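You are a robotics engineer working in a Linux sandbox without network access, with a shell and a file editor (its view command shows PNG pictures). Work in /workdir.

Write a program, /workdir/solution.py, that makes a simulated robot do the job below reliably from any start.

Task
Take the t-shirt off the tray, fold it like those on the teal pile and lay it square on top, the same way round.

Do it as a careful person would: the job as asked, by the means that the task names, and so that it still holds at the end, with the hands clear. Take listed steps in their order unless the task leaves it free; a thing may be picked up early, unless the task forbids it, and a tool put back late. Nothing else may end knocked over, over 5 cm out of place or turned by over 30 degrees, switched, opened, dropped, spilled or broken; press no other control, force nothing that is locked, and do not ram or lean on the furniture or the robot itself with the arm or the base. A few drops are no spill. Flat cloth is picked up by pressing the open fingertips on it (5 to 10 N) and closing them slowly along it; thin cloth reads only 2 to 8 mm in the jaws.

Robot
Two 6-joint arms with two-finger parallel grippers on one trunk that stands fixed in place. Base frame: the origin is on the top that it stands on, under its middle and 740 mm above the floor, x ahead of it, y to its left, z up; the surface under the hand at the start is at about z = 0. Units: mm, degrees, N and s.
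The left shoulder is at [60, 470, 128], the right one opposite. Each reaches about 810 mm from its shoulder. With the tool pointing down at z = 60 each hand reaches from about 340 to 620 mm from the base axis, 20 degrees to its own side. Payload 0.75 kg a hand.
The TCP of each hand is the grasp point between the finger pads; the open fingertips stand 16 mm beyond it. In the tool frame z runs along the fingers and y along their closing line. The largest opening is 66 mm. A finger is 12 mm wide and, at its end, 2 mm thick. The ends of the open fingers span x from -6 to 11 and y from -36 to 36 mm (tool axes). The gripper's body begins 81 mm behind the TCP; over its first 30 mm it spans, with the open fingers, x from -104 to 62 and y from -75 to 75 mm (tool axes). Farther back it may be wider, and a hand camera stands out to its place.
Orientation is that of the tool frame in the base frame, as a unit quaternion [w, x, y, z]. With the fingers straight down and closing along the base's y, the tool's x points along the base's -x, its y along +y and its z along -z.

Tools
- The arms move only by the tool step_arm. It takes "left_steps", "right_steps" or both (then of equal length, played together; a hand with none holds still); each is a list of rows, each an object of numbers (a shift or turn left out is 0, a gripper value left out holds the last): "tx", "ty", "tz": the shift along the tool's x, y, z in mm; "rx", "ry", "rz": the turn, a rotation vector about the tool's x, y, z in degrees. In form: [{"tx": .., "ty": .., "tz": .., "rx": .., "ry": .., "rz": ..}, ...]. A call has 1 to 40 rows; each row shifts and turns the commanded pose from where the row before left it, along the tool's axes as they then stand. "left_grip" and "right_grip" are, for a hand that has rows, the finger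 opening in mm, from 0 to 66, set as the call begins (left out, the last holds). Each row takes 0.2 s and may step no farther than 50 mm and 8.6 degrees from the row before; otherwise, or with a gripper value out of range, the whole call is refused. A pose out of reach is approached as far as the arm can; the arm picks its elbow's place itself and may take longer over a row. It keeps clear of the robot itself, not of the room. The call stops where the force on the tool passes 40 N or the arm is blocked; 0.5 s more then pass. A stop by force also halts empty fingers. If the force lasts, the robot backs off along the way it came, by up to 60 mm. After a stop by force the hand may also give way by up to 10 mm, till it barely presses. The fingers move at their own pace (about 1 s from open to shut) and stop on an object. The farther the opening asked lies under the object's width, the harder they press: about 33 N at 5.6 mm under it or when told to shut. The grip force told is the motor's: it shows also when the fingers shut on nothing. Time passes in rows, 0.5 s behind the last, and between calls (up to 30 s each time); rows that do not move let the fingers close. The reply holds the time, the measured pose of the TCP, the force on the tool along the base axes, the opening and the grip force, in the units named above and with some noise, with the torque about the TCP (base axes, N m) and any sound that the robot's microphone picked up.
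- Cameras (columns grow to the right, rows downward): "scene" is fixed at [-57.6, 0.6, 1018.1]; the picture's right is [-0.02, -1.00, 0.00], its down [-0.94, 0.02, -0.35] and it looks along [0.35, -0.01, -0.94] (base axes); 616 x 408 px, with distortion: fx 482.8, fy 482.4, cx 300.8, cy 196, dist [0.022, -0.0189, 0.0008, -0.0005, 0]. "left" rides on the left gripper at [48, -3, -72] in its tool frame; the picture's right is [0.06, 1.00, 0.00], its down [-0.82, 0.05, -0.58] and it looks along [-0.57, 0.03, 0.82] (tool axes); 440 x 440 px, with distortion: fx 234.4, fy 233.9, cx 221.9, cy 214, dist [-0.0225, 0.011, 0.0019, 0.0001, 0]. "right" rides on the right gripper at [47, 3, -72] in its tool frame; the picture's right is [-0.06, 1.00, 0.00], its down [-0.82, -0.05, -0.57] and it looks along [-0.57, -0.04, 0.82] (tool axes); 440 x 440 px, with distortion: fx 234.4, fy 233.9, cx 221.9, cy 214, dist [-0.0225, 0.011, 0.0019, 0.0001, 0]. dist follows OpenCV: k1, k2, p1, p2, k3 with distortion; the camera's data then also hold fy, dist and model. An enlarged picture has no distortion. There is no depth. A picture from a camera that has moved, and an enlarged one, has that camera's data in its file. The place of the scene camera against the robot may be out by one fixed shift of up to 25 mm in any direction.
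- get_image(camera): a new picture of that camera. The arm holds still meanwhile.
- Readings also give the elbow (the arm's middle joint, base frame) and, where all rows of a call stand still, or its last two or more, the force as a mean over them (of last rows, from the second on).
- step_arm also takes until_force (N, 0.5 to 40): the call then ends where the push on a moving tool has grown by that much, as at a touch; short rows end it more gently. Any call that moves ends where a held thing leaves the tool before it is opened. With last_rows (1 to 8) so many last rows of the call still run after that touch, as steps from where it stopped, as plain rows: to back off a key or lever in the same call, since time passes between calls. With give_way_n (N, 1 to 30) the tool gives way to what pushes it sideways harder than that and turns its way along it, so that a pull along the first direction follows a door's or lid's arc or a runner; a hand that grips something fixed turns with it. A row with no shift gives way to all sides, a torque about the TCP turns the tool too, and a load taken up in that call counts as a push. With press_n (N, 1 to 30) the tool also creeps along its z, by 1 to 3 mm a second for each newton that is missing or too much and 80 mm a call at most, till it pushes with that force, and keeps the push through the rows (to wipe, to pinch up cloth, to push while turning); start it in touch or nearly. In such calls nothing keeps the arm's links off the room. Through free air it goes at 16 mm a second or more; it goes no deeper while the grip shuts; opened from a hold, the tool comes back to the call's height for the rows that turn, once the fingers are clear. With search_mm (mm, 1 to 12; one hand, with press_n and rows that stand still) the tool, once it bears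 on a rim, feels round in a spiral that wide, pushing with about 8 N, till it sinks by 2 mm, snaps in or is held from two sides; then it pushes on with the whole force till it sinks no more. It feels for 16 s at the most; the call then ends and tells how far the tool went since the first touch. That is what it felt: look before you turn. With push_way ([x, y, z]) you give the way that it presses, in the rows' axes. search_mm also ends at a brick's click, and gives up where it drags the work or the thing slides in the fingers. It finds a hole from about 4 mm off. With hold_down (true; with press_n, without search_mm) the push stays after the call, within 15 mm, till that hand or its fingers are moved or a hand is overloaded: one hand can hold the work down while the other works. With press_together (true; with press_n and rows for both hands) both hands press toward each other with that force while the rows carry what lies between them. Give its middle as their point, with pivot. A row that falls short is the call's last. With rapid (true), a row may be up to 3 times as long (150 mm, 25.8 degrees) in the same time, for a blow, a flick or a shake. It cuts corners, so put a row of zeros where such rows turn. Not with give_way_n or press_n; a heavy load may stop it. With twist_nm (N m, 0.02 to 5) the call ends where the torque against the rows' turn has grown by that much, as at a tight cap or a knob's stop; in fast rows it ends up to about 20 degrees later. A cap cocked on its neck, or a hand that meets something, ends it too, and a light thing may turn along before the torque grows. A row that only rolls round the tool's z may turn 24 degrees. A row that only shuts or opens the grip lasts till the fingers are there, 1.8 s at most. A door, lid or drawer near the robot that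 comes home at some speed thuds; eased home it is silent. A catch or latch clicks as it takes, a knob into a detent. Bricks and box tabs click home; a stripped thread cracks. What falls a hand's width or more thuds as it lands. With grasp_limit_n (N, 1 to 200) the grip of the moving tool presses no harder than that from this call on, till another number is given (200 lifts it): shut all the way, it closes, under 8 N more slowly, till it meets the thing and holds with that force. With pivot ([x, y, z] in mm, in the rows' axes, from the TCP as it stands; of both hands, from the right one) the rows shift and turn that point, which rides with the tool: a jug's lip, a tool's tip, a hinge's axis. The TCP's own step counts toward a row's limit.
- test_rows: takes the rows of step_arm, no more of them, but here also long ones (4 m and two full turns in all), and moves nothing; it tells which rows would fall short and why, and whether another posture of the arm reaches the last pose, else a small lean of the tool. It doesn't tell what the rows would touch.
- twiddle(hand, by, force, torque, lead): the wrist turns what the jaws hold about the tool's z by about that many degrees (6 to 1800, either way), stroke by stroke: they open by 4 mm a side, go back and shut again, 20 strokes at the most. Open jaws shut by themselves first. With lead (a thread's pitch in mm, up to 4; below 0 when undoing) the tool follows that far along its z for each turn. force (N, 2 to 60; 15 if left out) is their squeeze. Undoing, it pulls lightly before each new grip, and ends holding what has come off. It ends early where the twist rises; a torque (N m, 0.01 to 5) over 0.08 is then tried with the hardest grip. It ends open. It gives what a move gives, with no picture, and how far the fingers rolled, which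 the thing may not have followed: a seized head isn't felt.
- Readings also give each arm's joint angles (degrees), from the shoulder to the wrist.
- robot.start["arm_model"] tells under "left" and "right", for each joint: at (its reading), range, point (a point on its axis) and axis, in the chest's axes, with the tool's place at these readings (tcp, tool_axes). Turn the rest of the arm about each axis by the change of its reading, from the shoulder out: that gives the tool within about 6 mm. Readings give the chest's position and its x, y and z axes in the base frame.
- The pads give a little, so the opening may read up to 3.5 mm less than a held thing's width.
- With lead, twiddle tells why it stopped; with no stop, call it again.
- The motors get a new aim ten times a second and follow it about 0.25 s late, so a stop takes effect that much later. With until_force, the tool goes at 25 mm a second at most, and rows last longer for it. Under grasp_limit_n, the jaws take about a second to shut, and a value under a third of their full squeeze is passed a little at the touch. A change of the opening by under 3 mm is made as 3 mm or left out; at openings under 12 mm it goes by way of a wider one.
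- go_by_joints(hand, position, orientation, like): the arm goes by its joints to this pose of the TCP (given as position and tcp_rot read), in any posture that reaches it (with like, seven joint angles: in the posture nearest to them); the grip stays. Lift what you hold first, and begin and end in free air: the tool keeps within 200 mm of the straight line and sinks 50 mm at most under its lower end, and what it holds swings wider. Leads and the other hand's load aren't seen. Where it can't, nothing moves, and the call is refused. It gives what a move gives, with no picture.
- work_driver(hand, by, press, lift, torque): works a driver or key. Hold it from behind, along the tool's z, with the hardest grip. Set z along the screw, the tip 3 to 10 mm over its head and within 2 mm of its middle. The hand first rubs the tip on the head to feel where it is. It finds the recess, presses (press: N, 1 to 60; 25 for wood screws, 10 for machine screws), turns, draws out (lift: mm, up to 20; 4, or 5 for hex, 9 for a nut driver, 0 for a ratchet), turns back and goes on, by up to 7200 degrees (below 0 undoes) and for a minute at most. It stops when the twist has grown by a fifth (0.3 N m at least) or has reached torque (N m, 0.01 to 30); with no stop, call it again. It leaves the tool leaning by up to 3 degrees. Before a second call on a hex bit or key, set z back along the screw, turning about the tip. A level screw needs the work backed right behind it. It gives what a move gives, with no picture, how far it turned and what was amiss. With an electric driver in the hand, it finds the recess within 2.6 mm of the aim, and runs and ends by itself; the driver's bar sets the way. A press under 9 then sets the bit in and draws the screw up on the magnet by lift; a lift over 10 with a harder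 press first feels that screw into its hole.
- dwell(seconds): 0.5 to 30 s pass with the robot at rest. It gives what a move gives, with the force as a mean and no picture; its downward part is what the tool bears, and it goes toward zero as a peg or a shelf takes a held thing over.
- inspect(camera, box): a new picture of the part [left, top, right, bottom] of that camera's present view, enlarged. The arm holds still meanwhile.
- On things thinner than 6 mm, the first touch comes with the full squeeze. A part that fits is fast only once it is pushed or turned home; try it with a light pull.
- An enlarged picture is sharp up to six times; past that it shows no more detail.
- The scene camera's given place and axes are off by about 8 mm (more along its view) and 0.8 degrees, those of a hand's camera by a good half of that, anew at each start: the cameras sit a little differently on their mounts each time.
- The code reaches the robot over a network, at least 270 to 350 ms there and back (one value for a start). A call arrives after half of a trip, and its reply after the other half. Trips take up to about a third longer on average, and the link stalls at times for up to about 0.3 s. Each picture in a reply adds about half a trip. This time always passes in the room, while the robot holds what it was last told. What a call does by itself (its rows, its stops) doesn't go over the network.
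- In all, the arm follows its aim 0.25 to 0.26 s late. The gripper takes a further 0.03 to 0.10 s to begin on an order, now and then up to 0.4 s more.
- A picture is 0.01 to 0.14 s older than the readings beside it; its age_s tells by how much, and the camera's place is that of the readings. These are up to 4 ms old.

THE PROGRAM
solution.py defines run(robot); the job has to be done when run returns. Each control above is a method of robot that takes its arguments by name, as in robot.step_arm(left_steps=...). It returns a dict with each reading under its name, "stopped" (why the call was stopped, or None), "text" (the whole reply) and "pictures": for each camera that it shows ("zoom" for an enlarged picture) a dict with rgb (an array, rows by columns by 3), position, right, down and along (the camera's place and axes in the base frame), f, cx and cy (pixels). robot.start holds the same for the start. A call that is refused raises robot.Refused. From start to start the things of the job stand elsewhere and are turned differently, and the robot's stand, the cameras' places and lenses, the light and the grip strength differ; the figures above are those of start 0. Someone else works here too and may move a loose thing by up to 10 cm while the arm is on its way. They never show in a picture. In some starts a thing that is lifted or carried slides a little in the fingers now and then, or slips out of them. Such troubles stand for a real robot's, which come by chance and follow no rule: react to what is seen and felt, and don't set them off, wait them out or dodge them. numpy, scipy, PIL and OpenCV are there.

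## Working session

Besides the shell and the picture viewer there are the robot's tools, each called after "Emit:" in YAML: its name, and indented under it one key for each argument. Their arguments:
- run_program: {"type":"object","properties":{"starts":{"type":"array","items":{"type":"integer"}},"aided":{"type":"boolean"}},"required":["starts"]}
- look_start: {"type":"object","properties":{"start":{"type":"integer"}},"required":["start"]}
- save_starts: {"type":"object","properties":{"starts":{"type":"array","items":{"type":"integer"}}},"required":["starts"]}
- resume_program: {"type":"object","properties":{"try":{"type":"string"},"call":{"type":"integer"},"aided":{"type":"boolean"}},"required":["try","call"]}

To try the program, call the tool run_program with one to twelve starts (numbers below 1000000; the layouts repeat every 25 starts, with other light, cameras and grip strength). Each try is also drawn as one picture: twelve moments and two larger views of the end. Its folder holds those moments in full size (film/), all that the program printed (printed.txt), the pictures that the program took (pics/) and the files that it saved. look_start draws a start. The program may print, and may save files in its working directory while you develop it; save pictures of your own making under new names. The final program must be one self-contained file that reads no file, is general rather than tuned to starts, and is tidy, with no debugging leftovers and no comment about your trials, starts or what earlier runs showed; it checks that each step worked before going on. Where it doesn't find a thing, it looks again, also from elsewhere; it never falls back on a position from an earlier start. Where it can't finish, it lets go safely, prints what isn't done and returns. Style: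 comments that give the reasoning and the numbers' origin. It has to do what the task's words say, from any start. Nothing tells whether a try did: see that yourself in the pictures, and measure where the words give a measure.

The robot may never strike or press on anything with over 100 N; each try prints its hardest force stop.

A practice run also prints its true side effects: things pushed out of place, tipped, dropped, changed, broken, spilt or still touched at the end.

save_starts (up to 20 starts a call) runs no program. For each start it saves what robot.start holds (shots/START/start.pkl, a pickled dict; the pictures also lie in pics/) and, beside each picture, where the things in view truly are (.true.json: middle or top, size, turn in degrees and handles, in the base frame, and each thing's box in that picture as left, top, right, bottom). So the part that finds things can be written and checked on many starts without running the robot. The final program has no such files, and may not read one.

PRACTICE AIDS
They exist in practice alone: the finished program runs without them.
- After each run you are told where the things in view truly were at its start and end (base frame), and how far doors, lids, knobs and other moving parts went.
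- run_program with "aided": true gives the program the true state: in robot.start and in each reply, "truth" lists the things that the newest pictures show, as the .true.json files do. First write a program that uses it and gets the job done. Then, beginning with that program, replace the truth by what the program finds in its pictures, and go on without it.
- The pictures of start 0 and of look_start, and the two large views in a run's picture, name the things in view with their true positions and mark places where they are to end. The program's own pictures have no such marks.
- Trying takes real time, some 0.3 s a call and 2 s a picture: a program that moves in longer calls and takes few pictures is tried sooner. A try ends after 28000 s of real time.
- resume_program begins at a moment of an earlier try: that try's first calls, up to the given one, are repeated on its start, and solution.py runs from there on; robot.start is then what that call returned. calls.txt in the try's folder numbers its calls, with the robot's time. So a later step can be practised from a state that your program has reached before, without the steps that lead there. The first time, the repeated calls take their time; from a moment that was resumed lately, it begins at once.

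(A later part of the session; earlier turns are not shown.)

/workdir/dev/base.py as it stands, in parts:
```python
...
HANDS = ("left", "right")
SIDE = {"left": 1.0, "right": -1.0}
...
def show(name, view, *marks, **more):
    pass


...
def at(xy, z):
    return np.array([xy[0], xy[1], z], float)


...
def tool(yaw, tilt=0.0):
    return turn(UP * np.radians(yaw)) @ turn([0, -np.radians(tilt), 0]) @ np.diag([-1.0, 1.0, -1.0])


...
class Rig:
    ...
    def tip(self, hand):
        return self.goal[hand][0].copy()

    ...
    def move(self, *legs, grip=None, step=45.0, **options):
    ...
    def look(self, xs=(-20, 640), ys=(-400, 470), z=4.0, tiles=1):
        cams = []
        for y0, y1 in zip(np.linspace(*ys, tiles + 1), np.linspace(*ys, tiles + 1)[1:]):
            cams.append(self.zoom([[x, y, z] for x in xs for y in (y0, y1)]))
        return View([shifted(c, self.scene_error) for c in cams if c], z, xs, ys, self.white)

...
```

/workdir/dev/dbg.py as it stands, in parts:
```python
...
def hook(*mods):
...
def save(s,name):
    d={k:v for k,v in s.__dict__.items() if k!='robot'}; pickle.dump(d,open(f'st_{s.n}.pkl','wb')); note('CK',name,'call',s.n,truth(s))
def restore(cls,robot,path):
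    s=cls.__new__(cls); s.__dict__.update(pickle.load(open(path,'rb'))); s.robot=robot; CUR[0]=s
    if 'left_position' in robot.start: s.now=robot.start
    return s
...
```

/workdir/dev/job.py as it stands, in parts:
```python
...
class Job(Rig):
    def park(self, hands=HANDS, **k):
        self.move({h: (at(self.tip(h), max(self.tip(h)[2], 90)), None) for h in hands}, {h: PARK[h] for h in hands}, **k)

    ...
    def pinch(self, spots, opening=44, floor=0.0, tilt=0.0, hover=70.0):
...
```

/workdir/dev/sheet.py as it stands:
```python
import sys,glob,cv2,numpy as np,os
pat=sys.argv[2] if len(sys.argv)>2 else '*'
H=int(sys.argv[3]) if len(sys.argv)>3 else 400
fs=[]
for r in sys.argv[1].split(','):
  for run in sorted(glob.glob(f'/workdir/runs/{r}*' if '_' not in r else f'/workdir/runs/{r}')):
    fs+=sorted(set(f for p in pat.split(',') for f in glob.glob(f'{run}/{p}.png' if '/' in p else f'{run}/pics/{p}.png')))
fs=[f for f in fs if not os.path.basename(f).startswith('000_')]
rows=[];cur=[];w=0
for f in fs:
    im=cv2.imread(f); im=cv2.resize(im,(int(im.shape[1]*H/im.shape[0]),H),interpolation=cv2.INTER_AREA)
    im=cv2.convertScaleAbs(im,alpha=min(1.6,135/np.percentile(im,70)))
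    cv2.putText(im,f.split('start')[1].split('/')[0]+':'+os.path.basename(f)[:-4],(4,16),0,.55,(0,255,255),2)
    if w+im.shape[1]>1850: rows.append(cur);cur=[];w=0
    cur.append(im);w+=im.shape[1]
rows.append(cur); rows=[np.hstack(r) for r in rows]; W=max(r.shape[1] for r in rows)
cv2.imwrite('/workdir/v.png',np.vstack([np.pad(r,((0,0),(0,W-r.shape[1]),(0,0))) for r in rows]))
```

Emit:
run_program:
  starts: [13,18,28,22,9,15]
  aided: true

```text
start 13: the program ran to its end; ended at 84 s after 43 calls; force stops 0; side effects: club shirt is still touched; picture: runs/012_start13/film.png
truly, at the start (base frame, mm): teal t-shirt middle [297.0, -231.0, 32.0], its own corners (two of the hem, then the upper outer ends) [[406.0, -260.0, 6.0], [286.0, -172.0, 5.0], [291.0, -190.0, 24.0], [348.0, -304.0, 5.0]], the middle of its top edge [226.0, -225.0, 9.0], 21% lying open; folded teal t-shirt middle [321.0, 583.0, 31.0], turned 91.0 degrees; folded teal t-shirt middle [313.0, 578.0, 10.0], turned 89.0 degrees; laundry tray middle [295.0, -232.0, 11.0], turned 102.0 degrees
truly, at the end (base frame, mm): teal t-shirt middle [203.0, -31.0, 36.0], its own corners (two of the hem, then the upper outer ends) [[369.0, 123.0, 18.0], [175.0, 233.0, 102.0], [250.0, -23.0, 3.0], [253.0, -196.0, 1.0]], the middle of its top edge [178.0, -216.0, 30.0], 42% lying open; laundry tray middle [359.0, -472.0, 11.0], turned 88.0 degrees; folded teal t-shirt middle [313.0, 578.0, 10.0], turned 89.0 degrees; folded teal t-shirt middle [321.0, 583.0, 31.0], turned 91.0 degrees

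start 18: the program ran to its end; ended at 92 s after 43 calls; force stops 0; side effects: club shirt is still touched; picture: runs/012_start18/film.png
truly, at the start (base frame, mm): teal t-shirt middle [297.0, -144.0, 32.0], its own corners (two of the hem, then the upper outer ends) [[401.0, -189.0, 6.0], [295.0, -84.0, 5.0], [297.0, -103.0, 24.0], [337.0, -224.0, 5.0]], the middle of its top edge [228.0, -128.0, 9.0], 21% lying open; folded teal t-shirt middle [321.0, 583.0, 31.0], turned 91.0 degrees; folded teal t-shirt middle [313.0, 578.0, 10.0], turned 89.0 degrees; laundry tray middle [295.0, -145.0, 11.0], turned 93.0 degrees
truly, at the end (base frame, mm): teal t-shirt middle [198.0, -43.0, 39.0], its own corners (two of the hem, then the upper outer ends) [[312.0, 106.0, 2.0], [198.0, 221.0, 57.0], [223.0, -52.0, 6.0], [279.0, -183.0, 1.0]], the middle of its top edge [157.0, -198.0, 59.0], 38% lying open; laundry tray middle [347.0, -472.0, 11.0], turned 93.0 degrees; folded teal t-shirt middle [313.0, 578.0, 10.0], turned 89.0 degrees; folded teal t-shirt middle [321.0, 583.0, 31.0], turned 91.0 degrees

start 28: the program ran to its end; ended at 96 s after 43 calls; force stops 0; side effects: club shirt is still touched; picture: runs/012_start28/film.png
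truly, at the start (base frame, mm): teal t-shirt middle [271.0, -178.0, 32.0], its own corners (two of the hem, then the upper outer ends) [[347.0, -262.0, 6.0], [294.0, -122.0, 5.0], [288.0, -141.0, 24.0], [274.0, -267.0, 5.0]], the middle of its top edge [215.0, -134.0, 9.0], 21% lying open; folded teal t-shirt middle [321.0, 583.0, 31.0], turned 91.0 degrees; folded teal t-shirt middle [313.0, 578.0, 10.0], turned 89.0 degrees; laundry tray middle [268.0, -178.0, 11.0], turned 69.0 degrees
truly, at the end (base frame, mm): teal t-shirt middle [267.0, -17.0, 28.0], its own corners (two of the hem, then the upper outer ends) [[351.0, 25.0, 12.0], [173.0, 251.0, 104.0], [424.0, 102.0, 8.0], [178.0, -245.0, 99.0]], the middle of its top edge [391.0, -159.0, 2.0], 57% lying open; laundry tray middle [358.0, -471.0, 11.0], turned 88.0 degrees; folded teal t-shirt middle [313.0, 578.0, 10.0], turned 89.0 degrees; folded teal t-shirt middle [321.0, 583.0, 31.0], turned 91.0 degrees

start 22: the program ran to its end; ended at 94 s after 43 calls; force stops 0; side effects: club shirt is still touched; picture: runs/012_start22/film.png
truly, at the start (base frame, mm): teal t-shirt middle [306.0, -166.0, 32.0], its own corners (two of the hem, then the upper outer ends) [[411.0, -208.0, 6.0], [303.0, -106.0, 5.0], [306.0, -125.0, 24.0], [348.0, -245.0, 5.0]], the middle of its top edge [237.0, -151.0, 9.0], 21% lying open; folded teal t-shirt middle [321.0, 583.0, 31.0], turned 91.0 degrees; folded teal t-shirt middle [313.0, 578.0, 10.0], turned 89.0 degrees; laundry tray middle [304.0, -167.0, 11.0], turned 95.0 degrees
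truly, at the end (base frame, mm): teal t-shirt middle [250.0, -20.0, 32.0], its own corners (two of the hem, then the upper outer ends) [[321.0, 19.0, 20.0], [177.0, 235.0, 94.0], [411.0, 124.0, 6.0], [176.0, -262.0, 79.0]], the middle of its top edge [381.0, -150.0, 4.0], 56% lying open; laundry tray middle [359.0, -469.0, 11.0], turned 92.0 degrees; lint roller middle [-178.0, -320.0, 26.0], turned 93.0 degrees; folded teal t-shirt middle [313.0, 578.0, 10.0], turned 89.0 degrees; folded teal t-shirt middle [321.0, 583.0, 31.0], turned 91.0 degrees

start 9: the program ran to its end; ended at 88 s after 43 calls; force stops 0; side effects: club shirt is still touched; picture: runs/012_start9/film.png
truly, at the start (base frame, mm): teal t-shirt middle [264.0, -205.0, 32.0], its own corners (two of the hem, then the upper outer ends) [[371.0, -240.0, 6.0], [257.0, -145.0, 5.0], [261.0, -164.0, 24.0], [310.0, -281.0, 5.0]], the middle of its top edge [194.0, -194.0, 9.0], 21% lying open; folded teal t-shirt middle [321.0, 583.0, 31.0], turned 91.0 degrees; folded teal t-shirt middle [313.0, 578.0, 10.0], turned 89.0 degrees; laundry tray middle [262.0, -206.0, 11.0], turned 98.0 degrees
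truly, at the end (base frame, mm): teal t-shirt middle [249.0, -19.0, 34.0], its own corners (two of the hem, then the upper outer ends) [[329.0, 6.0, 11.0], [187.0, 242.0, 92.0], [412.0, 106.0, 1.0], [171.0, -257.0, 90.0]], the middle of its top edge [372.0, -155.0, 2.0], 54% lying open; laundry tray middle [359.0, -470.0, 11.0], turned 89.0 degrees; folded teal t-shirt middle [313.0, 578.0, 10.0], turned 89.0 degrees; lint roller middle [-178.0, -320.0, 26.0], turned 93.0 degrees; folded teal t-shirt middle [321.0, 583.0, 31.0], turned 91.0 degrees

start 15: the program ran to its end; ended at 91 s after 43 calls; force stops 0; side effects: club shirt is still touched; picture: runs/012_start15/film.png
truly, at the start (base frame, mm): teal t-shirt middle [272.0, -146.0, 32.0], its own corners (two of the hem, then the upper outer ends) [[367.0, -206.0, 6.0], [280.0, -86.0, 5.0], [279.0, -105.0, 24.0], [298.0, -231.0, 5.0]], the middle of its top edge [207.0, -118.0, 9.0], 21% lying open; folded teal t-shirt middle [321.0, 583.0, 31.0], turned 91.0 degrees; folded teal t-shirt middle [313.0, 578.0, 10.0], turned 89.0 degrees; laundry tray middle [270.0, -146.0, 11.0], turned 84.0 degrees
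truly, at the end (base frame, mm): teal t-shirt middle [217.0, 28.0, 38.0], its own corners (two of the hem, then the upper outer ends) [[177.0, 233.0, 88.0], [277.0, 88.0, 16.0], [166.0, -247.0, 111.0], [388.0, 157.0, 1.0]], the middle of its top edge [322.0, -114.0, 2.0], 46% lying open; laundry tray middle [353.0, -471.0, 11.0], turned 91.0 degrees; folded teal t-shirt middle [313.0, 578.0, 10.0], turned 89.0 degrees; folded teal t-shirt middle [321.0, 583.0, 31.0], turned 91.0 degrees
```

```bash
cd /workdir; cut -c1-230 runs/012_start22/log.txt | tail -22; python3 dev/sheet.py 012 'dbg/*first,dbg/*line,dbg/*diag' 232
```

```text
[23 37s 91r]    r [158.2 158.4  58.7] F[1.2 3.3 3.3] g8.1/32
[24 39s 103r]    r [155.8 158.3  55.1] F[-1.2 -9.5  1. ] g50.1/0
[25 43s 122r]    r [ 296.5 -514.1  239.5] F[-5.7  1.2 -4.6] g50.1/0
[25 43s 122r] CK off call 25 {'own_corners': [[330, 92, 2], [450, 147, 4], [255, 182, 7], [289, 38, 1]], 'neck': [212, 123, 16], 'lies_open': 0.24, 'top_z': 87}
[26 43s 123r] tray [ 305.6 -169.5] 3.990905950699812 265.4245559695507 334.8372121231515
[27 47s 125r]    r [ 318.8 -297.1   12.2] F[ 2.4 -0.7  4. ] g40.2/0
[28 48s 126r]    r [ 318.7 -297.    10.8] F[2.2 0.4 6.7] g2.7/33
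[29 51s 129r]    r [ 365.6 -600.4   10.1] F[-6.8  4.5  0.9] g2.7/33
[30 53s 131r]    r [ 366.4 -603.3   10.1] F[-4.1  2.7  0. ] g29.7/0
[31 54s 131r]    r [ 363.6 -603.   106.7] F[ 0.  -1.5 -4.5] g29.7/0
[32 56s 133r]    r [ 303.2 -523.7  230.8] F[ 0.7 -0.4 -5.4] g29.7/0
[32 56s 133r] CK tray call 32 {'own_corners': [[330, 92, 2], [450, 147, 4], [255, 182, 7], [289, 38, 1]], 'neck': [212, 123, 16], 'lies_open': 0.24, 'top_z': 87}
[34 61s 139r]    l [444.7 150.    5.3] F[ 0.6 -0.2  9.5] g44.4/0
[35 66s 170r]    l [443.4 145.9   5.1] F[ 0.2 -2.3 10.2] g2.4/9
[36 74s 213r]    l [325.6 398.4 203.9] F[ 6.7 -2.2  2.8] g2.1/9
[37 74s 216r] CK line call 37 {'own_corners': [[384, 277, 2], [329, 395, 201], [341, 206, 21], [242, 74, 1]], 'neck': [324, 166, 3], 'lies_open': 0.24, 'top_z': 218}
[38 80s 239r]    r [266.   83.9   9.2] F[ 3.5  7.9 17. ] g43.5/0
[39 86s 278r]    r [259.7  87.1   9.1] F[-1.4  5.6 14.5] g6.3/12
[40 90s 310r]    l [422.8 239.1 378.6] F[-1.6  0.9 -4. ] g2.1/9 r [ 426.  -232.2  376.2] F[-0.4  1.9 -5.6] g4.8/32
[41 90s 312r] CK diag call 41 {'own_corners': [[461, 24, 171], [427, 233, 381], [416, 116, 41], [427, -239, 350]], 'neck': [450, -148, 127], 'lies_open': 0.16, 'top_z': 391}
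[42 93s 333r]    l [174.8 245.   95.7] F[ 3.5 -7.6  0. ] g2.1/9 r [ 170.9 -241.3   98.1] F[ 3.4  7.8 -1.2] g4.8/33
[43 93s 336r] CK diaglaid call 43 {'own_corners': [[321, 19, 20], [177, 235, 94], [411, 124, 6], [176, -262, 79]], 'neck': [381, -150, 4], 'lies_open': 0.56, 'top_z': 115}
```

View /workdir/v.png

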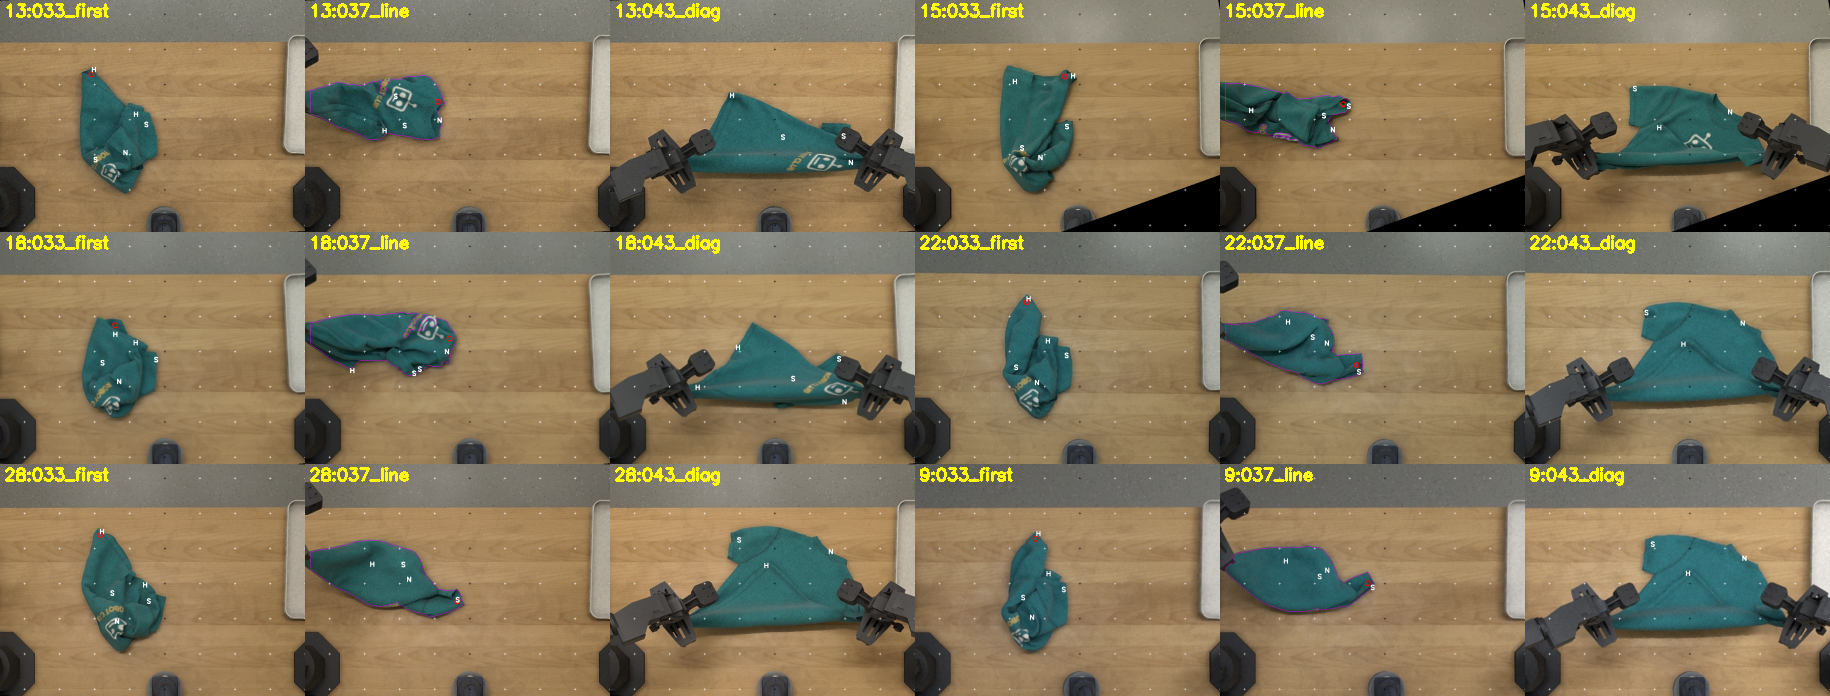

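```bash
cd /workdir; python3 -c "
import cv2,numpy as np
a=[cv2.imread(f'runs/012_start{s}/dbg/043_diag.png')[100:560,100:760] for s in (22,18)]
cv2.imwrite('v.png',cv2.resize(cv2.convertScaleAbs(np.hstack(a),alpha=1.5),None,fx=1.35,fy=1.35))"; grep -h -A3 "CK tray" runs/012_start18/log.txt | cut -c1-150;  grep -h "CK line" runs/012_start*/log.txt | cut -c1-190
```

```text
[32 58s 138r] CK tray call 32 {'own_corners': [[325, 84, 2], [349, 142, 2], [268, 178, 10], [277, 25, 1]], 'neck': [215, 131, 17], 'lies_open': 0.24, 
[34 63s 145r]    l [379.7 142.6   4.4] F[-2.7  2.5  9.8] g44.2/0
[35 65s 159r]    l [379.  140.3   3.5] F[ 1.3 -1.7  8.9] g1.6/33
[36 73s 208r]    l [319.4 397.7 203.4] F[ 6.6 -2.6  2.7] g1.6/33
[37 68s 215r] CK line call 37 {'own_corners': [[268, 244, 53], [328, 391, 209], [366, 212, 15], [283, 186, 1]], 'neck': [298, 87, 2], 'lies_open': 0.27, 'top_z': 220}
[37 76s 241r] CK line call 37 {'own_corners': [[331, 390, 192], [326, 382, 2], [338, 103, 20], [311, 174, 50]], 'neck': [271, 149, 12], 'lies_open': 0.22, 'top_z': 225}
[37 73s 211r] CK line call 37 {'own_corners': [[246, 336, 2], [320, 410, 150], [238, 159, 10], [250, 143, 1]], 'neck': [300, 66, 13], 'lies_open': 0.28, 'top_z': 215}
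[37 74s 216r] CK line call 37 {'own_corners': [[384, 277, 2], [329, 395, 201], [341, 206, 21], [242, 74, 1]], 'neck': [324, 166, 3], 'lies_open': 0.24, 'top_z': 218}
[37 77s 236r] CK line call 37 {'own_corners': [[355, 279, 2], [320, 407, 208], [354, 190, 29], [254, 35, 1]], 'neck': [312, 174, 2], 'lies_open': 0.28, 'top_z': 214}
[37 72s 198r] CK line call 37 {'own_corners': [[364, 283, 2], [333, 396, 198], [320, 186, 26], [289, 35, 1]], 'neck': [338, 165, 6], 'lies_open': 0.28, 'top_z': 210}
```

View /workdir/v.png

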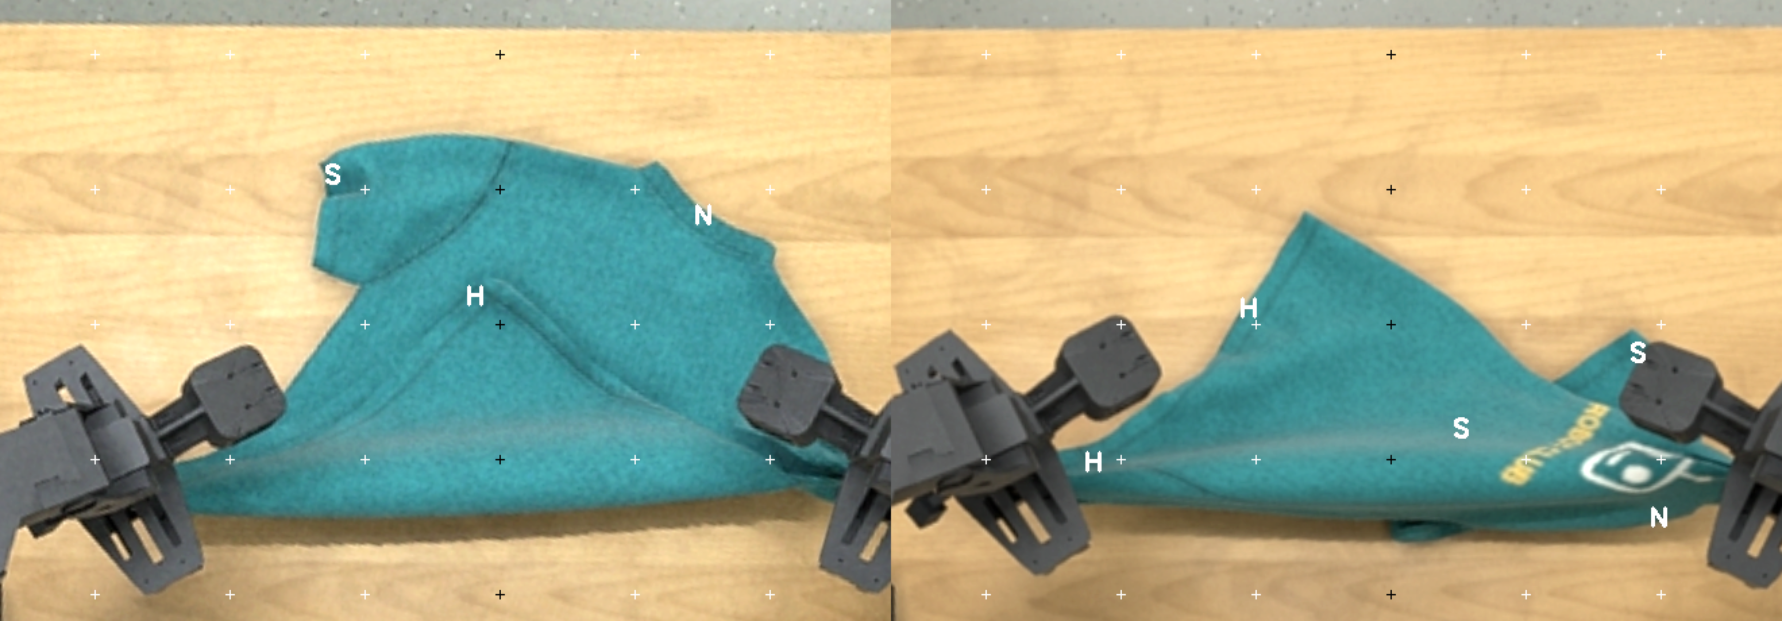

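```bash
cd /workdir; cat > solution.py <<'E'
import sys; sys.path.insert(0,'/workdir/dev')
import base,job,dbg
from job import *
dbg.hook(base,job)
def run(robot):
    j=dbg.restore(Job,robot,'/workdir/runs/012_start22/st_43.pkl')
    W=lambda x,z,w:{h:([x,SIDE[h]*w,z],tool(-SIDE[h]*70)) for h in HANDS}
    j.move(W(140,25,240)); j.move(grip={'left':50}); 
    j.pinch({'left':(np.array([418,100.]),-80)})
    j.move({'left':(at(j.tip('left'),100),None),'right':(at(j.tip('right'),100),None)},W(400,430,245),{'rows':2}); dbg.show('hang',j.look()); dbg.save(j,'hang')
    j.move(W(480,400,245),W(480,330,245),W(190,60,245),W(170,12,245)); j.move(grip={h:44 for h in HANDS}); j.park()
    dbg.show('flat',j.look(tiles=2)); dbg.save(j,'flat')
E
```

```text
(no output)
```

Emit:
resume_program:
  try: "012_start22"
  call: 43
  aided: true

```text
start 22: the program ran to its end; ended at 117 s after 11 calls; force stops 0; side effects: none; picture: runs/013_start22/film.png
truly, at the start (base frame, mm): teal t-shirt middle [306.0, -166.0, 32.0], its own corners (two of the hem, then the upper outer ends) [[411.0, -208.0, 6.0], [303.0, -106.0, 5.0], [306.0, -125.0, 24.0], [348.0, -245.0, 5.0]], the middle of its top edge [237.0, -151.0, 9.0], 21% lying open; folded teal t-shirt middle [321.0, 583.0, 31.0], turned 91.0 degrees; folded teal t-shirt middle [313.0, 578.0, 10.0], turned 89.0 degrees; laundry tray middle [304.0, -167.0, 11.0], turned 95.0 degrees
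truly, at the end (base frame, mm): teal t-shirt middle [268.0, -18.0, 7.0], its own corners (two of the hem, then the upper outer ends) [[458.0, -203.0, 14.0], [491.0, 132.0, 3.0], [175.0, 254.0, 6.0], [195.0, -260.0, 13.0]], the middle of its top edge [288.0, 6.0, 6.0], 66% lying open; folded teal t-shirt middle [321.0, 583.0, 31.0], turned 91.0 degrees; folded teal t-shirt middle [313.0, 578.0, 10.0], turned 89.0 degrees; laundry tray middle [359.0, -469.0, 11.0], turned 92.0 degrees
```

```bash
cd /workdir && cat dev/base.py && cat dev/job.py
```

```text
import cv2
import numpy as np
from scipy import ndimage
from scipy.optimize import least_squares
from scipy.spatial.transform import Rotation

HANDS = ("left", "right")
SIDE = {"left": 1.0, "right": -1.0}
OTHER = {"left": "right", "right": "left"}
UP = np.array([0.0, 0.0, 1.0])
SHOULDER = {"left": np.array([60.0, 470.0, 128.0]), "right": np.array([60.0, -470.0, 128.0])}
UPPER_ARM, FOREARM, WRIST_TO_TCP = 306.0, 300.0, 200.0
TIP = np.array([2.5, 0.0, 16.0])


def note(*what):
    pass


def show(name, view, *marks, **more):
    pass


class Trouble(Exception):
    """A step did not work; the caller lets go, looks again and retries."""


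def unit(v):
    v = np.asarray(v, float)
    return v / max(np.linalg.norm(v), 1e-9)


def dist(a, b):
    return float(np.linalg.norm(np.asarray(a, float) - b))


def heading(v):
    return float(np.degrees(np.arctan2(v[1], v[0])))


def way(angle):
    return np.array([np.cos(np.radians(angle)), np.sin(np.radians(angle))])


def wrap(angle, period=360.0):
    return (angle + period / 2) % period - period / 2


def at(xy, z):
    return np.array([xy[0], xy[1], z], float)


def turn(vector):
    return Rotation.from_rotvec(vector).as_matrix()


def tool(yaw, tilt=0.0):
    return turn(UP * np.radians(yaw)) @ turn([0, -np.radians(tilt), 0]) @ np.diag([-1.0, 1.0, -1.0])


def bearing(hand, point):
    return heading(np.asarray(point, float)[:2] - SHOULDER[hand][:2])


def posture(hand, tcp, rot):
    wrist = tcp - WRIST_TO_TCP * rot[:, 2]
    span = wrist - SHOULDER[hand]
    stretch = np.linalg.norm(span)
    out = unit(span * [1, 1, 0])
    d = min(stretch, UPPER_ARM + FOREARM - 0.1)
    rise = np.arctan2(span[2], span @ out) + np.arccos((UPPER_ARM**2 + d * d - FOREARM**2) / (2 * UPPER_ARM * d))
    elbow = SHOULDER[hand] + UPPER_ARM * (np.cos(rise) * out + np.sin(rise) * UP)
    fore, across = unit(wrist - elbow), np.cross(UP, out)
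    axes = [(SHOULDER[hand], UP), (SHOULDER[hand], across), (elbow, across),
            (wrist, fore), (wrist, unit(np.cross(fore, rot[:, 2]))), (wrist, rot[:, 2])]
    return stretch, np.degrees(np.arccos(np.clip(fore @ rot[:, 2], -1, 1))), axes


def offset_pose(hand, tcp, rot, offsets):
    axes = posture(hand, tcp, rot)[2]
    shift = sum(o * np.cross(axis, tcp - point) for o, (point, axis) in zip(offsets, axes))
    return tcp + shift, turn(sum(o * axis for o, (_, axis) in zip(offsets, axes))) @ rot


def reaches(hand, tip, rot):
    stretch, bend, _ = posture(hand, tip - rot @ TIP, rot)
    return stretch < 588 and bend < 118


def leaned(hand, tip, rot):
    if reaches(hand, tip, rot):
        return rot
    axis = -np.cross(UP, unit((tip - SHOULDER[hand]) * [1, 1, 0]))
    for lean in np.arange(2.0, 100.0, 2.0):
        if reaches(hand, tip, turn(axis * np.radians(lean)) @ rot):
            lean = next(a for a in np.arange(lean - 1.75, lean + 0.1, 0.25)
                        if reaches(hand, tip, turn(axis * np.radians(a)) @ rot))
            return turn(axis * np.radians(lean)) @ rot
    raise Trouble(f"the {hand} hand can't reach {np.round(tip)}")


def pinch_pose(hand, xy, yaw, least_tilt=0.0, hover=70.0):
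    """Level fingertips, closing across yaw (or as near to that as the reach allows)."""
    out = bearing(hand, xy)
    off = wrap(yaw - out, 180)
    for share in np.linspace(1, 0, 11):
        for tilt in np.arange(least_tilt, 43, 3.0):
            rot = tool(out + off * share, tilt)
            if reaches(hand, at(xy, hover), rot):
                return rot
    return None


def project(cam, points):
    p = np.asarray(points, float) - cam["position"]
    depth = np.maximum(p @ cam["along"], 1.0)
    x, y = p @ cam["right"] / depth, p @ cam["down"] / depth
    if "dist" in cam:
        k1, k2, p1, p2, k3 = cam["dist"]
        r2 = np.minimum(x * x + y * y, 4.0)
        g = 1 + k1 * r2 + k2 * r2**2 + k3 * r2**3
        x, y = x * g + 2 * p1 * x * y + p2 * (r2 + 2 * x * x), y * g + p1 * (r2 + 2 * y * y) + 2 * p2 * x * y
    return np.stack([cam["f"] * x + cam["cx"], cam.get("fy", cam["f"]) * y + cam["cy"]], -1)


def shifted(cam, error):
    rot = turn(error[3:6])
    return dict(cam, position=cam["position"] + error[:3], **{k: rot @ cam[k] for k in ("right", "down", "along")})


def fingertip_pixel(cam, tcp, rot):
    image = cv2.GaussianBlur(cam["rgb"], (0, 0), 1.0).astype(float)
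    high, low = image.max(2), image.min(2)
    dark = (high < 0.5 * np.percentile(high, 75)) & (high - low < 0.38 * high + 3)
    dark = largest(ndimage.binary_opening(dark, np.ones((3, 3))))
    if dark.sum() < 500:
        return None
    pixels = np.argwhere(dark)[:, ::-1].astype(float)
    along = pixels @ unit(project(cam, tcp + 16 * rot[:, 2]) - project(cam, tcp - 20 * rot[:, 2]))
    return pixels[along > along.max() - 2].mean(0)


def largest(mask):
    labels, count = ndimage.label(mask)
    if count == 0:
        return mask
    return labels == 1 + np.argmax(np.bincount(labels.ravel())[1:])


class View:
    """Pictures redrawn from straight above on a level plane, one pixel a millimetre."""

    def __init__(self, cams, z, xs, ys, white):
        self.x0, self.y0 = xs[1], ys[1]
        self.x, self.y = np.meshgrid(np.arange(xs[1], xs[0], -1.0), np.arange(ys[1], ys[0], -1.0), indexing="ij")
        grid = np.stack([self.x, self.y, np.full_like(self.x, z)], -1)
        self.rgb = np.zeros(grid.shape, np.float32)
        self.seen = np.zeros(self.x.shape, bool)
        for cam in cams:
            uv = project(cam, grid).astype(np.float32)
            rows, cols = cam["rgb"].shape[:2]
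            new = (uv[..., 0] > 1) & (uv[..., 0] < cols - 2) & (uv[..., 1] > 1) & (uv[..., 1] < rows - 2) & ~self.seen
            self.rgb[new] = cv2.remap(cam["rgb"], uv[..., 0], uv[..., 1], cv2.INTER_LINEAR)[new] / white
            self.seen |= new
        self.soft = cv2.GaussianBlur(self.rgb, (0, 0), 1.2) + 0.01
        r, g, b = np.moveaxis(self.soft, 2, 0)
        self.teal = (g > 1.25 * r) & (b > 1.15 * r) & self.seen

    def xy(self, pixels):
        pixels = np.asarray(pixels, float)
        return np.stack([self.x0 - pixels[..., 1], self.y0 - pixels[..., 0]], -1)

    def px(self, xy):
        xy = np.asarray(xy, float)
        return np.stack([self.y0 - xy[..., 1], self.x0 - xy[..., 0]], -1)

    def points(self, mask):
        return np.stack([self.x[mask], self.y[mask]], -1)

    def outline(self, mask):
        found = cv2.findContours(mask.astype(np.uint8), cv2.RETR_EXTERNAL, cv2.CHAIN_APPROX_NONE)[0]
        return self.xy(max(found, key=len)[:, 0])


class Rig:
    def __init__(self, robot):
        self.robot = robot
        self.now = robot.start
        self.scene = robot.start["pictures"]["scene"]
        self.scene_error = np.zeros(6)
        self.offsets = {h: np.zeros(6) for h in HANDS}
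        self.white = np.ones(3)
        self.aim, self.goal = {}, {}
        for hand in HANDS:
            self.adopt(hand)

    def call(self, name, **arguments):
        reply = getattr(self.robot, name)(**arguments)
        if "left_position" in reply:
            self.now = reply
        return reply

    def read(self, hand):
        w, x, y, z = self.now[hand + "_tcp_rot"]
        return np.array(self.now[hand + "_position"], float), Rotation.from_quat([x, y, z, w]).as_matrix()

    def where(self, hand):
        tcp, rot = offset_pose(hand, *self.read(hand), self.offsets[hand])
        return tcp + rot @ TIP, rot

    def adopt(self, hand):
        self.aim[hand], self.goal[hand] = self.read(hand), self.where(hand)

    def tip(self, hand):
        return self.goal[hand][0].copy()

    def gap(self, hand):
        return self.now[hand + "_finger_gap"]

    def plan(self, legs, step):
        hands = [h for h in HANDS if any(h in leg for leg in legs)]
        last, paths = dict(self.goal), {h: [] for h in hands}
        for leg in legs:
            ends = {}
            for h in hands:
                tip, rot = leg.get(h, last[h])
                ends[h] = np.array(tip, float), last[h][1] if rot is None else rot

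            def poses(share):
                found = {}
                for h in hands:
                    (p, rot), (q, end) = last[h], ends[h]
                    tip = p + (q - p) * share
                    rot = leaned(h, tip, rot @ turn(Rotation.from_matrix(rot.T @ end).as_rotvec() * share))
                    found[h] = offset_pose(h, tip - rot @ TIP, rot, -self.offsets[h])
                return found

            def cost(a, b):
                return max(max(dist(a[h][0], b[h][0]) / leg.get("step", step),
                               Rotation.from_matrix(a[h][1].T @ b[h][1]).magnitude() / np.radians(7.5)) for h in hands)

            shares = np.linspace(0, 1, 21)
            samples = [poses(s) for s in shares]
            spent = np.cumsum([0] + [cost(a, b) + 1e-6 for a, b in zip(samples, samples[1:])])
            count = max(leg.get("rows", 1), int(np.ceil(spent[-1] - 1e-3)))
            for share in np.interp(np.linspace(0, spent[-1], count + 1)[1:], spent, shares):
                for h, pose in poses(share).items():
                    paths[h].append(pose)
            last.update(ends)
        return paths, last

    def move(self, *legs, grip=None, step=45.0, **options):
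        legs = ({h: self.goal[h] for h in grip or ()} | legs[0],) + legs[1:] if legs else ({h: self.goal[h] for h in grip},)
        paths, ends = self.plan(legs, step)
        rows = {h: [] for h in paths}
        aim = dict(self.aim)
        for poses in zip(*paths.values()):
            parts = max(int(np.ceil(max(dist(aim[h][0], p) / 49.5, Rotation.from_matrix(aim[h][1].T @ r).magnitude()
                                        / np.radians(8.5), 0.1))) for h, (p, r) in zip(paths, poses))
            for h, (p, r) in zip(paths, poses):
                here, rot = aim[h]
                spin = Rotation.from_matrix(rot.T @ r).as_rotvec() / parts
                for _ in range(parts):
                    values = np.r_[rot.T @ (p - here) / parts, np.degrees(spin)]
                    rows[h].append(dict(zip(("tx", "ty", "tz", "rx", "ry", "rz"), map(float, values))))
                    rot = rot @ turn(spin)
                aim[h] = p, r
        for first in range(0, len(next(iter(rows.values()))), 40):
            reply = self.call("step_arm", **{h + "_steps": r[first:first + 40] for h, r in rows.items()},
                              **{h + "_grip": float(g) for h, g in (grip or {}).items()}, **options)
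            if reply["stopped"] or "out of reach" in reply["text"]:
                for h in paths:
                    self.adopt(h)
                raise Trouble(reply["stopped"] or "an arm fell short of its way")
        self.aim, self.goal = aim, ends

    def zoom(self, points):
        uv = project(shifted(self.scene, self.scene_error), points)
        size = self.scene["rgb"].shape[1::-1]
        low, high = np.clip(uv.min(0), 0, size), np.clip(uv.max(0), 0, size)
        if (high - low).min() < 20:
            return None
        return self.call("inspect", camera="scene", box=[int(v) for v in (*low, *high)])["pictures"]["zoom"]

    def look(self, xs=(-20, 640), ys=(-400, 470), z=4.0, tiles=1):
        cams = []
        for y0, y1 in zip(np.linspace(*ys, tiles + 1), np.linspace(*ys, tiles + 1)[1:]):
            cams.append(self.zoom([[x, y, z] for x in xs for y in (y0, y1)]))
        return View([shifted(c, self.scene_error) for c in cams if c], z, xs, ys, self.white)

    def calibrate(self):
        seen = []
        for x, y, z, tilt, yaw in ((400, 300, 40, 45, 90), (330, 150, 40, 45, 100), (230, 180, 40, 45, 110), (430, 120, 90, 70, 90),
                                   (440, 300, 100, 70, 90), (330, 250, 200, 70, 90)):
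            self.move({h: ([x, SIDE[h] * y, z if h == "left" else max(z, 150)], tool(-SIDE[h] * yaw, tilt)) for h in HANDS},
                      {"rows": 1}, grip={h: 0 for h in HANDS})
            for h in HANDS:
                tcp, rot = self.read(h)
                tip = tcp + rot @ TIP
                cam = self.zoom([tip + [a, b, 0] for a in (-60, 60) for b in (-60, 60)])
                pixel = fingertip_pixel(cam, tcp, rot) if cam else None
                if pixel is not None:
                    lever = np.array([np.cross(axis, tip - point) for point, axis in posture(h, tcp, rot)[2]]).T
                    seen.append((HANDS.index(h), cam, tip, lever, pixel))

        def misses(e):
            return np.array([(project(shifted(cam, e), tip + lever @ e[6 + 6 * i:12 + 6 * i]) - pixel)
                             * dist(tip, cam["position"]) / cam["f"] for i, cam, tip, lever, pixel in seen])

        spread = np.r_[[15.0] * 3, np.radians([0.6] * 3 + [0.5, 0.5, 0.5, 2, 2, 2] * 2)]
        fit = least_squares(lambda e: np.r_[misses(e).ravel(), e / spread], np.zeros(18), x_scale=spread, loss="soft_l1", f_scale=2.0)
        self.scene_error, self.offsets = fit.x[:6], {"left": fit.x[6:12], "right": fit.x[12:]}
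        note("calibration", np.hypot(*misses(fit.x).T).round(1))
        for h in HANDS:
            self.goal[h] = self.where(h)
from base import *

PARK = {h: ([300.0, SIDE[h] * 520, 240.0], tool(0)) for h in HANDS}


class Job(Rig):
    def park(self, hands=HANDS, **k):
        self.move({h: (at(self.tip(h), max(self.tip(h)[2], 90)), None) for h in hands}, {h: PARK[h] for h in hands}, **k)

    def cloth(self, view):
        mask = ndimage.binary_opening(view.teal & (view.y < 455), np.ones((3, 3)))
        return ndimage.binary_fill_holes(largest(ndimage.binary_closing(mask, np.ones((5, 5)))))

    def pinch(self, spots, opening=44, floor=0.0, tilt=0.0, hover=70.0):
        rots = {h: pinch_pose(h, xy, yaw, tilt) for h, (xy, yaw) in spots.items()}
        if any(r is None for r in rots.values()):
            raise Trouble("out of reach")
        self.move({h: (at(self.tip(h), max(self.tip(h)[2], hover)), None) for h in spots},
                  {h: (at(spots[h][0], hover), rots[h]) for h in spots},
                  {h: (at(spots[h][0], floor + 15), rots[h]) for h in spots} | {"step": 30},
                  {h: (at(spots[h][0], floor - 3), rots[h]) for h in spots} | {"step": 9}, grip={h: opening for h in spots})
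        self.move(grip={h: 0 for h in spots})
        if any(self.gap(h) < 1.0 for h in spots):
            raise Trouble("the pinch took no cloth")

    def find_tray(self):
        view = self.look((40, 560), (-450, 90), z=20)
        r, g, b = np.moveaxis(view.soft, 2, 0)
        wood = np.median(view.soft[view.seen], 0)
        wood = np.median(view.soft[(r > 1.25 * b) & view.seen], 0)
        grey = (b / r > 1.22 * wood[2] / wood[0]) & (b > 0.9 * wood[2]) & view.seen
        mask = largest(ndimage.binary_opening(ndimage.binary_fill_holes(grey | view.teal) & (view.x < 515), np.ones((9, 9))))
        box = view.xy(cv2.boxPoints(cv2.minAreaRect(view.px(view.outline(mask)).astype(np.float32))))
        a, b = sorted((box[1] - box[0], box[2] - box[1]), key=np.linalg.norm)
        show("tray", view, lines=[box])
        note("tray", box.mean(0), wrap(heading(b), 180), np.linalg.norm(a), np.linalg.norm(b))
        return box.mean(0), wrap(heading(b), 180), np.linalg.norm(a)

    def slide_tray(self, start, *stops):
        def rim(centre, angle, z):
            return at(centre - way(angle + 90) * (self.tray_width / 2 - 3), z), tool(angle)
        self.move({"right": rim(*start, 90)}, {"right": rim(*start, 9), "step": 25}, grip={"right": 40})
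        self.move(grip={"right": 0})
        self.move(*[{"right": rim(*s, 11)} for s in stops], step=30)
        self.move(grip={"right": 30})
        self.move({"right": rim(*stops[-1], 120)})

    def off_tray(self):
        view = self.look()
        centre = view.points(self.cloth(view)).mean(0)
        show("heap", view, centre)
        self.pinch({"right": (centre - [15, 0], 50)}, opening=60, floor=35, hover=120)
        rot = self.goal["right"][1]
        self.move({"right": (at(centre, 420), rot)}, {"right": ([420, 90, 380], None)}, {"right": ([420, 90, 300], None)},
                  {"right": ([150, 160, 60], None)})
        self.move(grip={"right": 50})
        self.park(["right"])

    def far_end(self, view, mask, direction):
        pts = view.points(mask)
        along = pts @ direction
        end = pts[along > along.max() - 4].mean(0)
        near = pts[np.linalg.norm(pts - end, axis=1) < 45]
        inward = unit(near.mean(0) - end)
        return end + 16 * inward, heading(inward)

    def hang_and_lay(self, h, length):
        s = SIDE[h]
        rot = tool(-s * 50)
        here = self.tip(h)
        self.move({h: (at(here, 150), None)}, {h: ([320, s * 130, length + 25], rot)}, {"rows": 2},
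                  {h: ([320, s * 100, length - 20], rot)}, {h: ([320, s * 200, length - 130], rot)}, {h: ([320, s * 400, length - 330], rot)})
        view = self.look()
        spot = self.far_end(view, self.cloth(view), np.array([0, -s]))
        show("line", view, spot[0], mask=self.cloth(view))
        return spot
```

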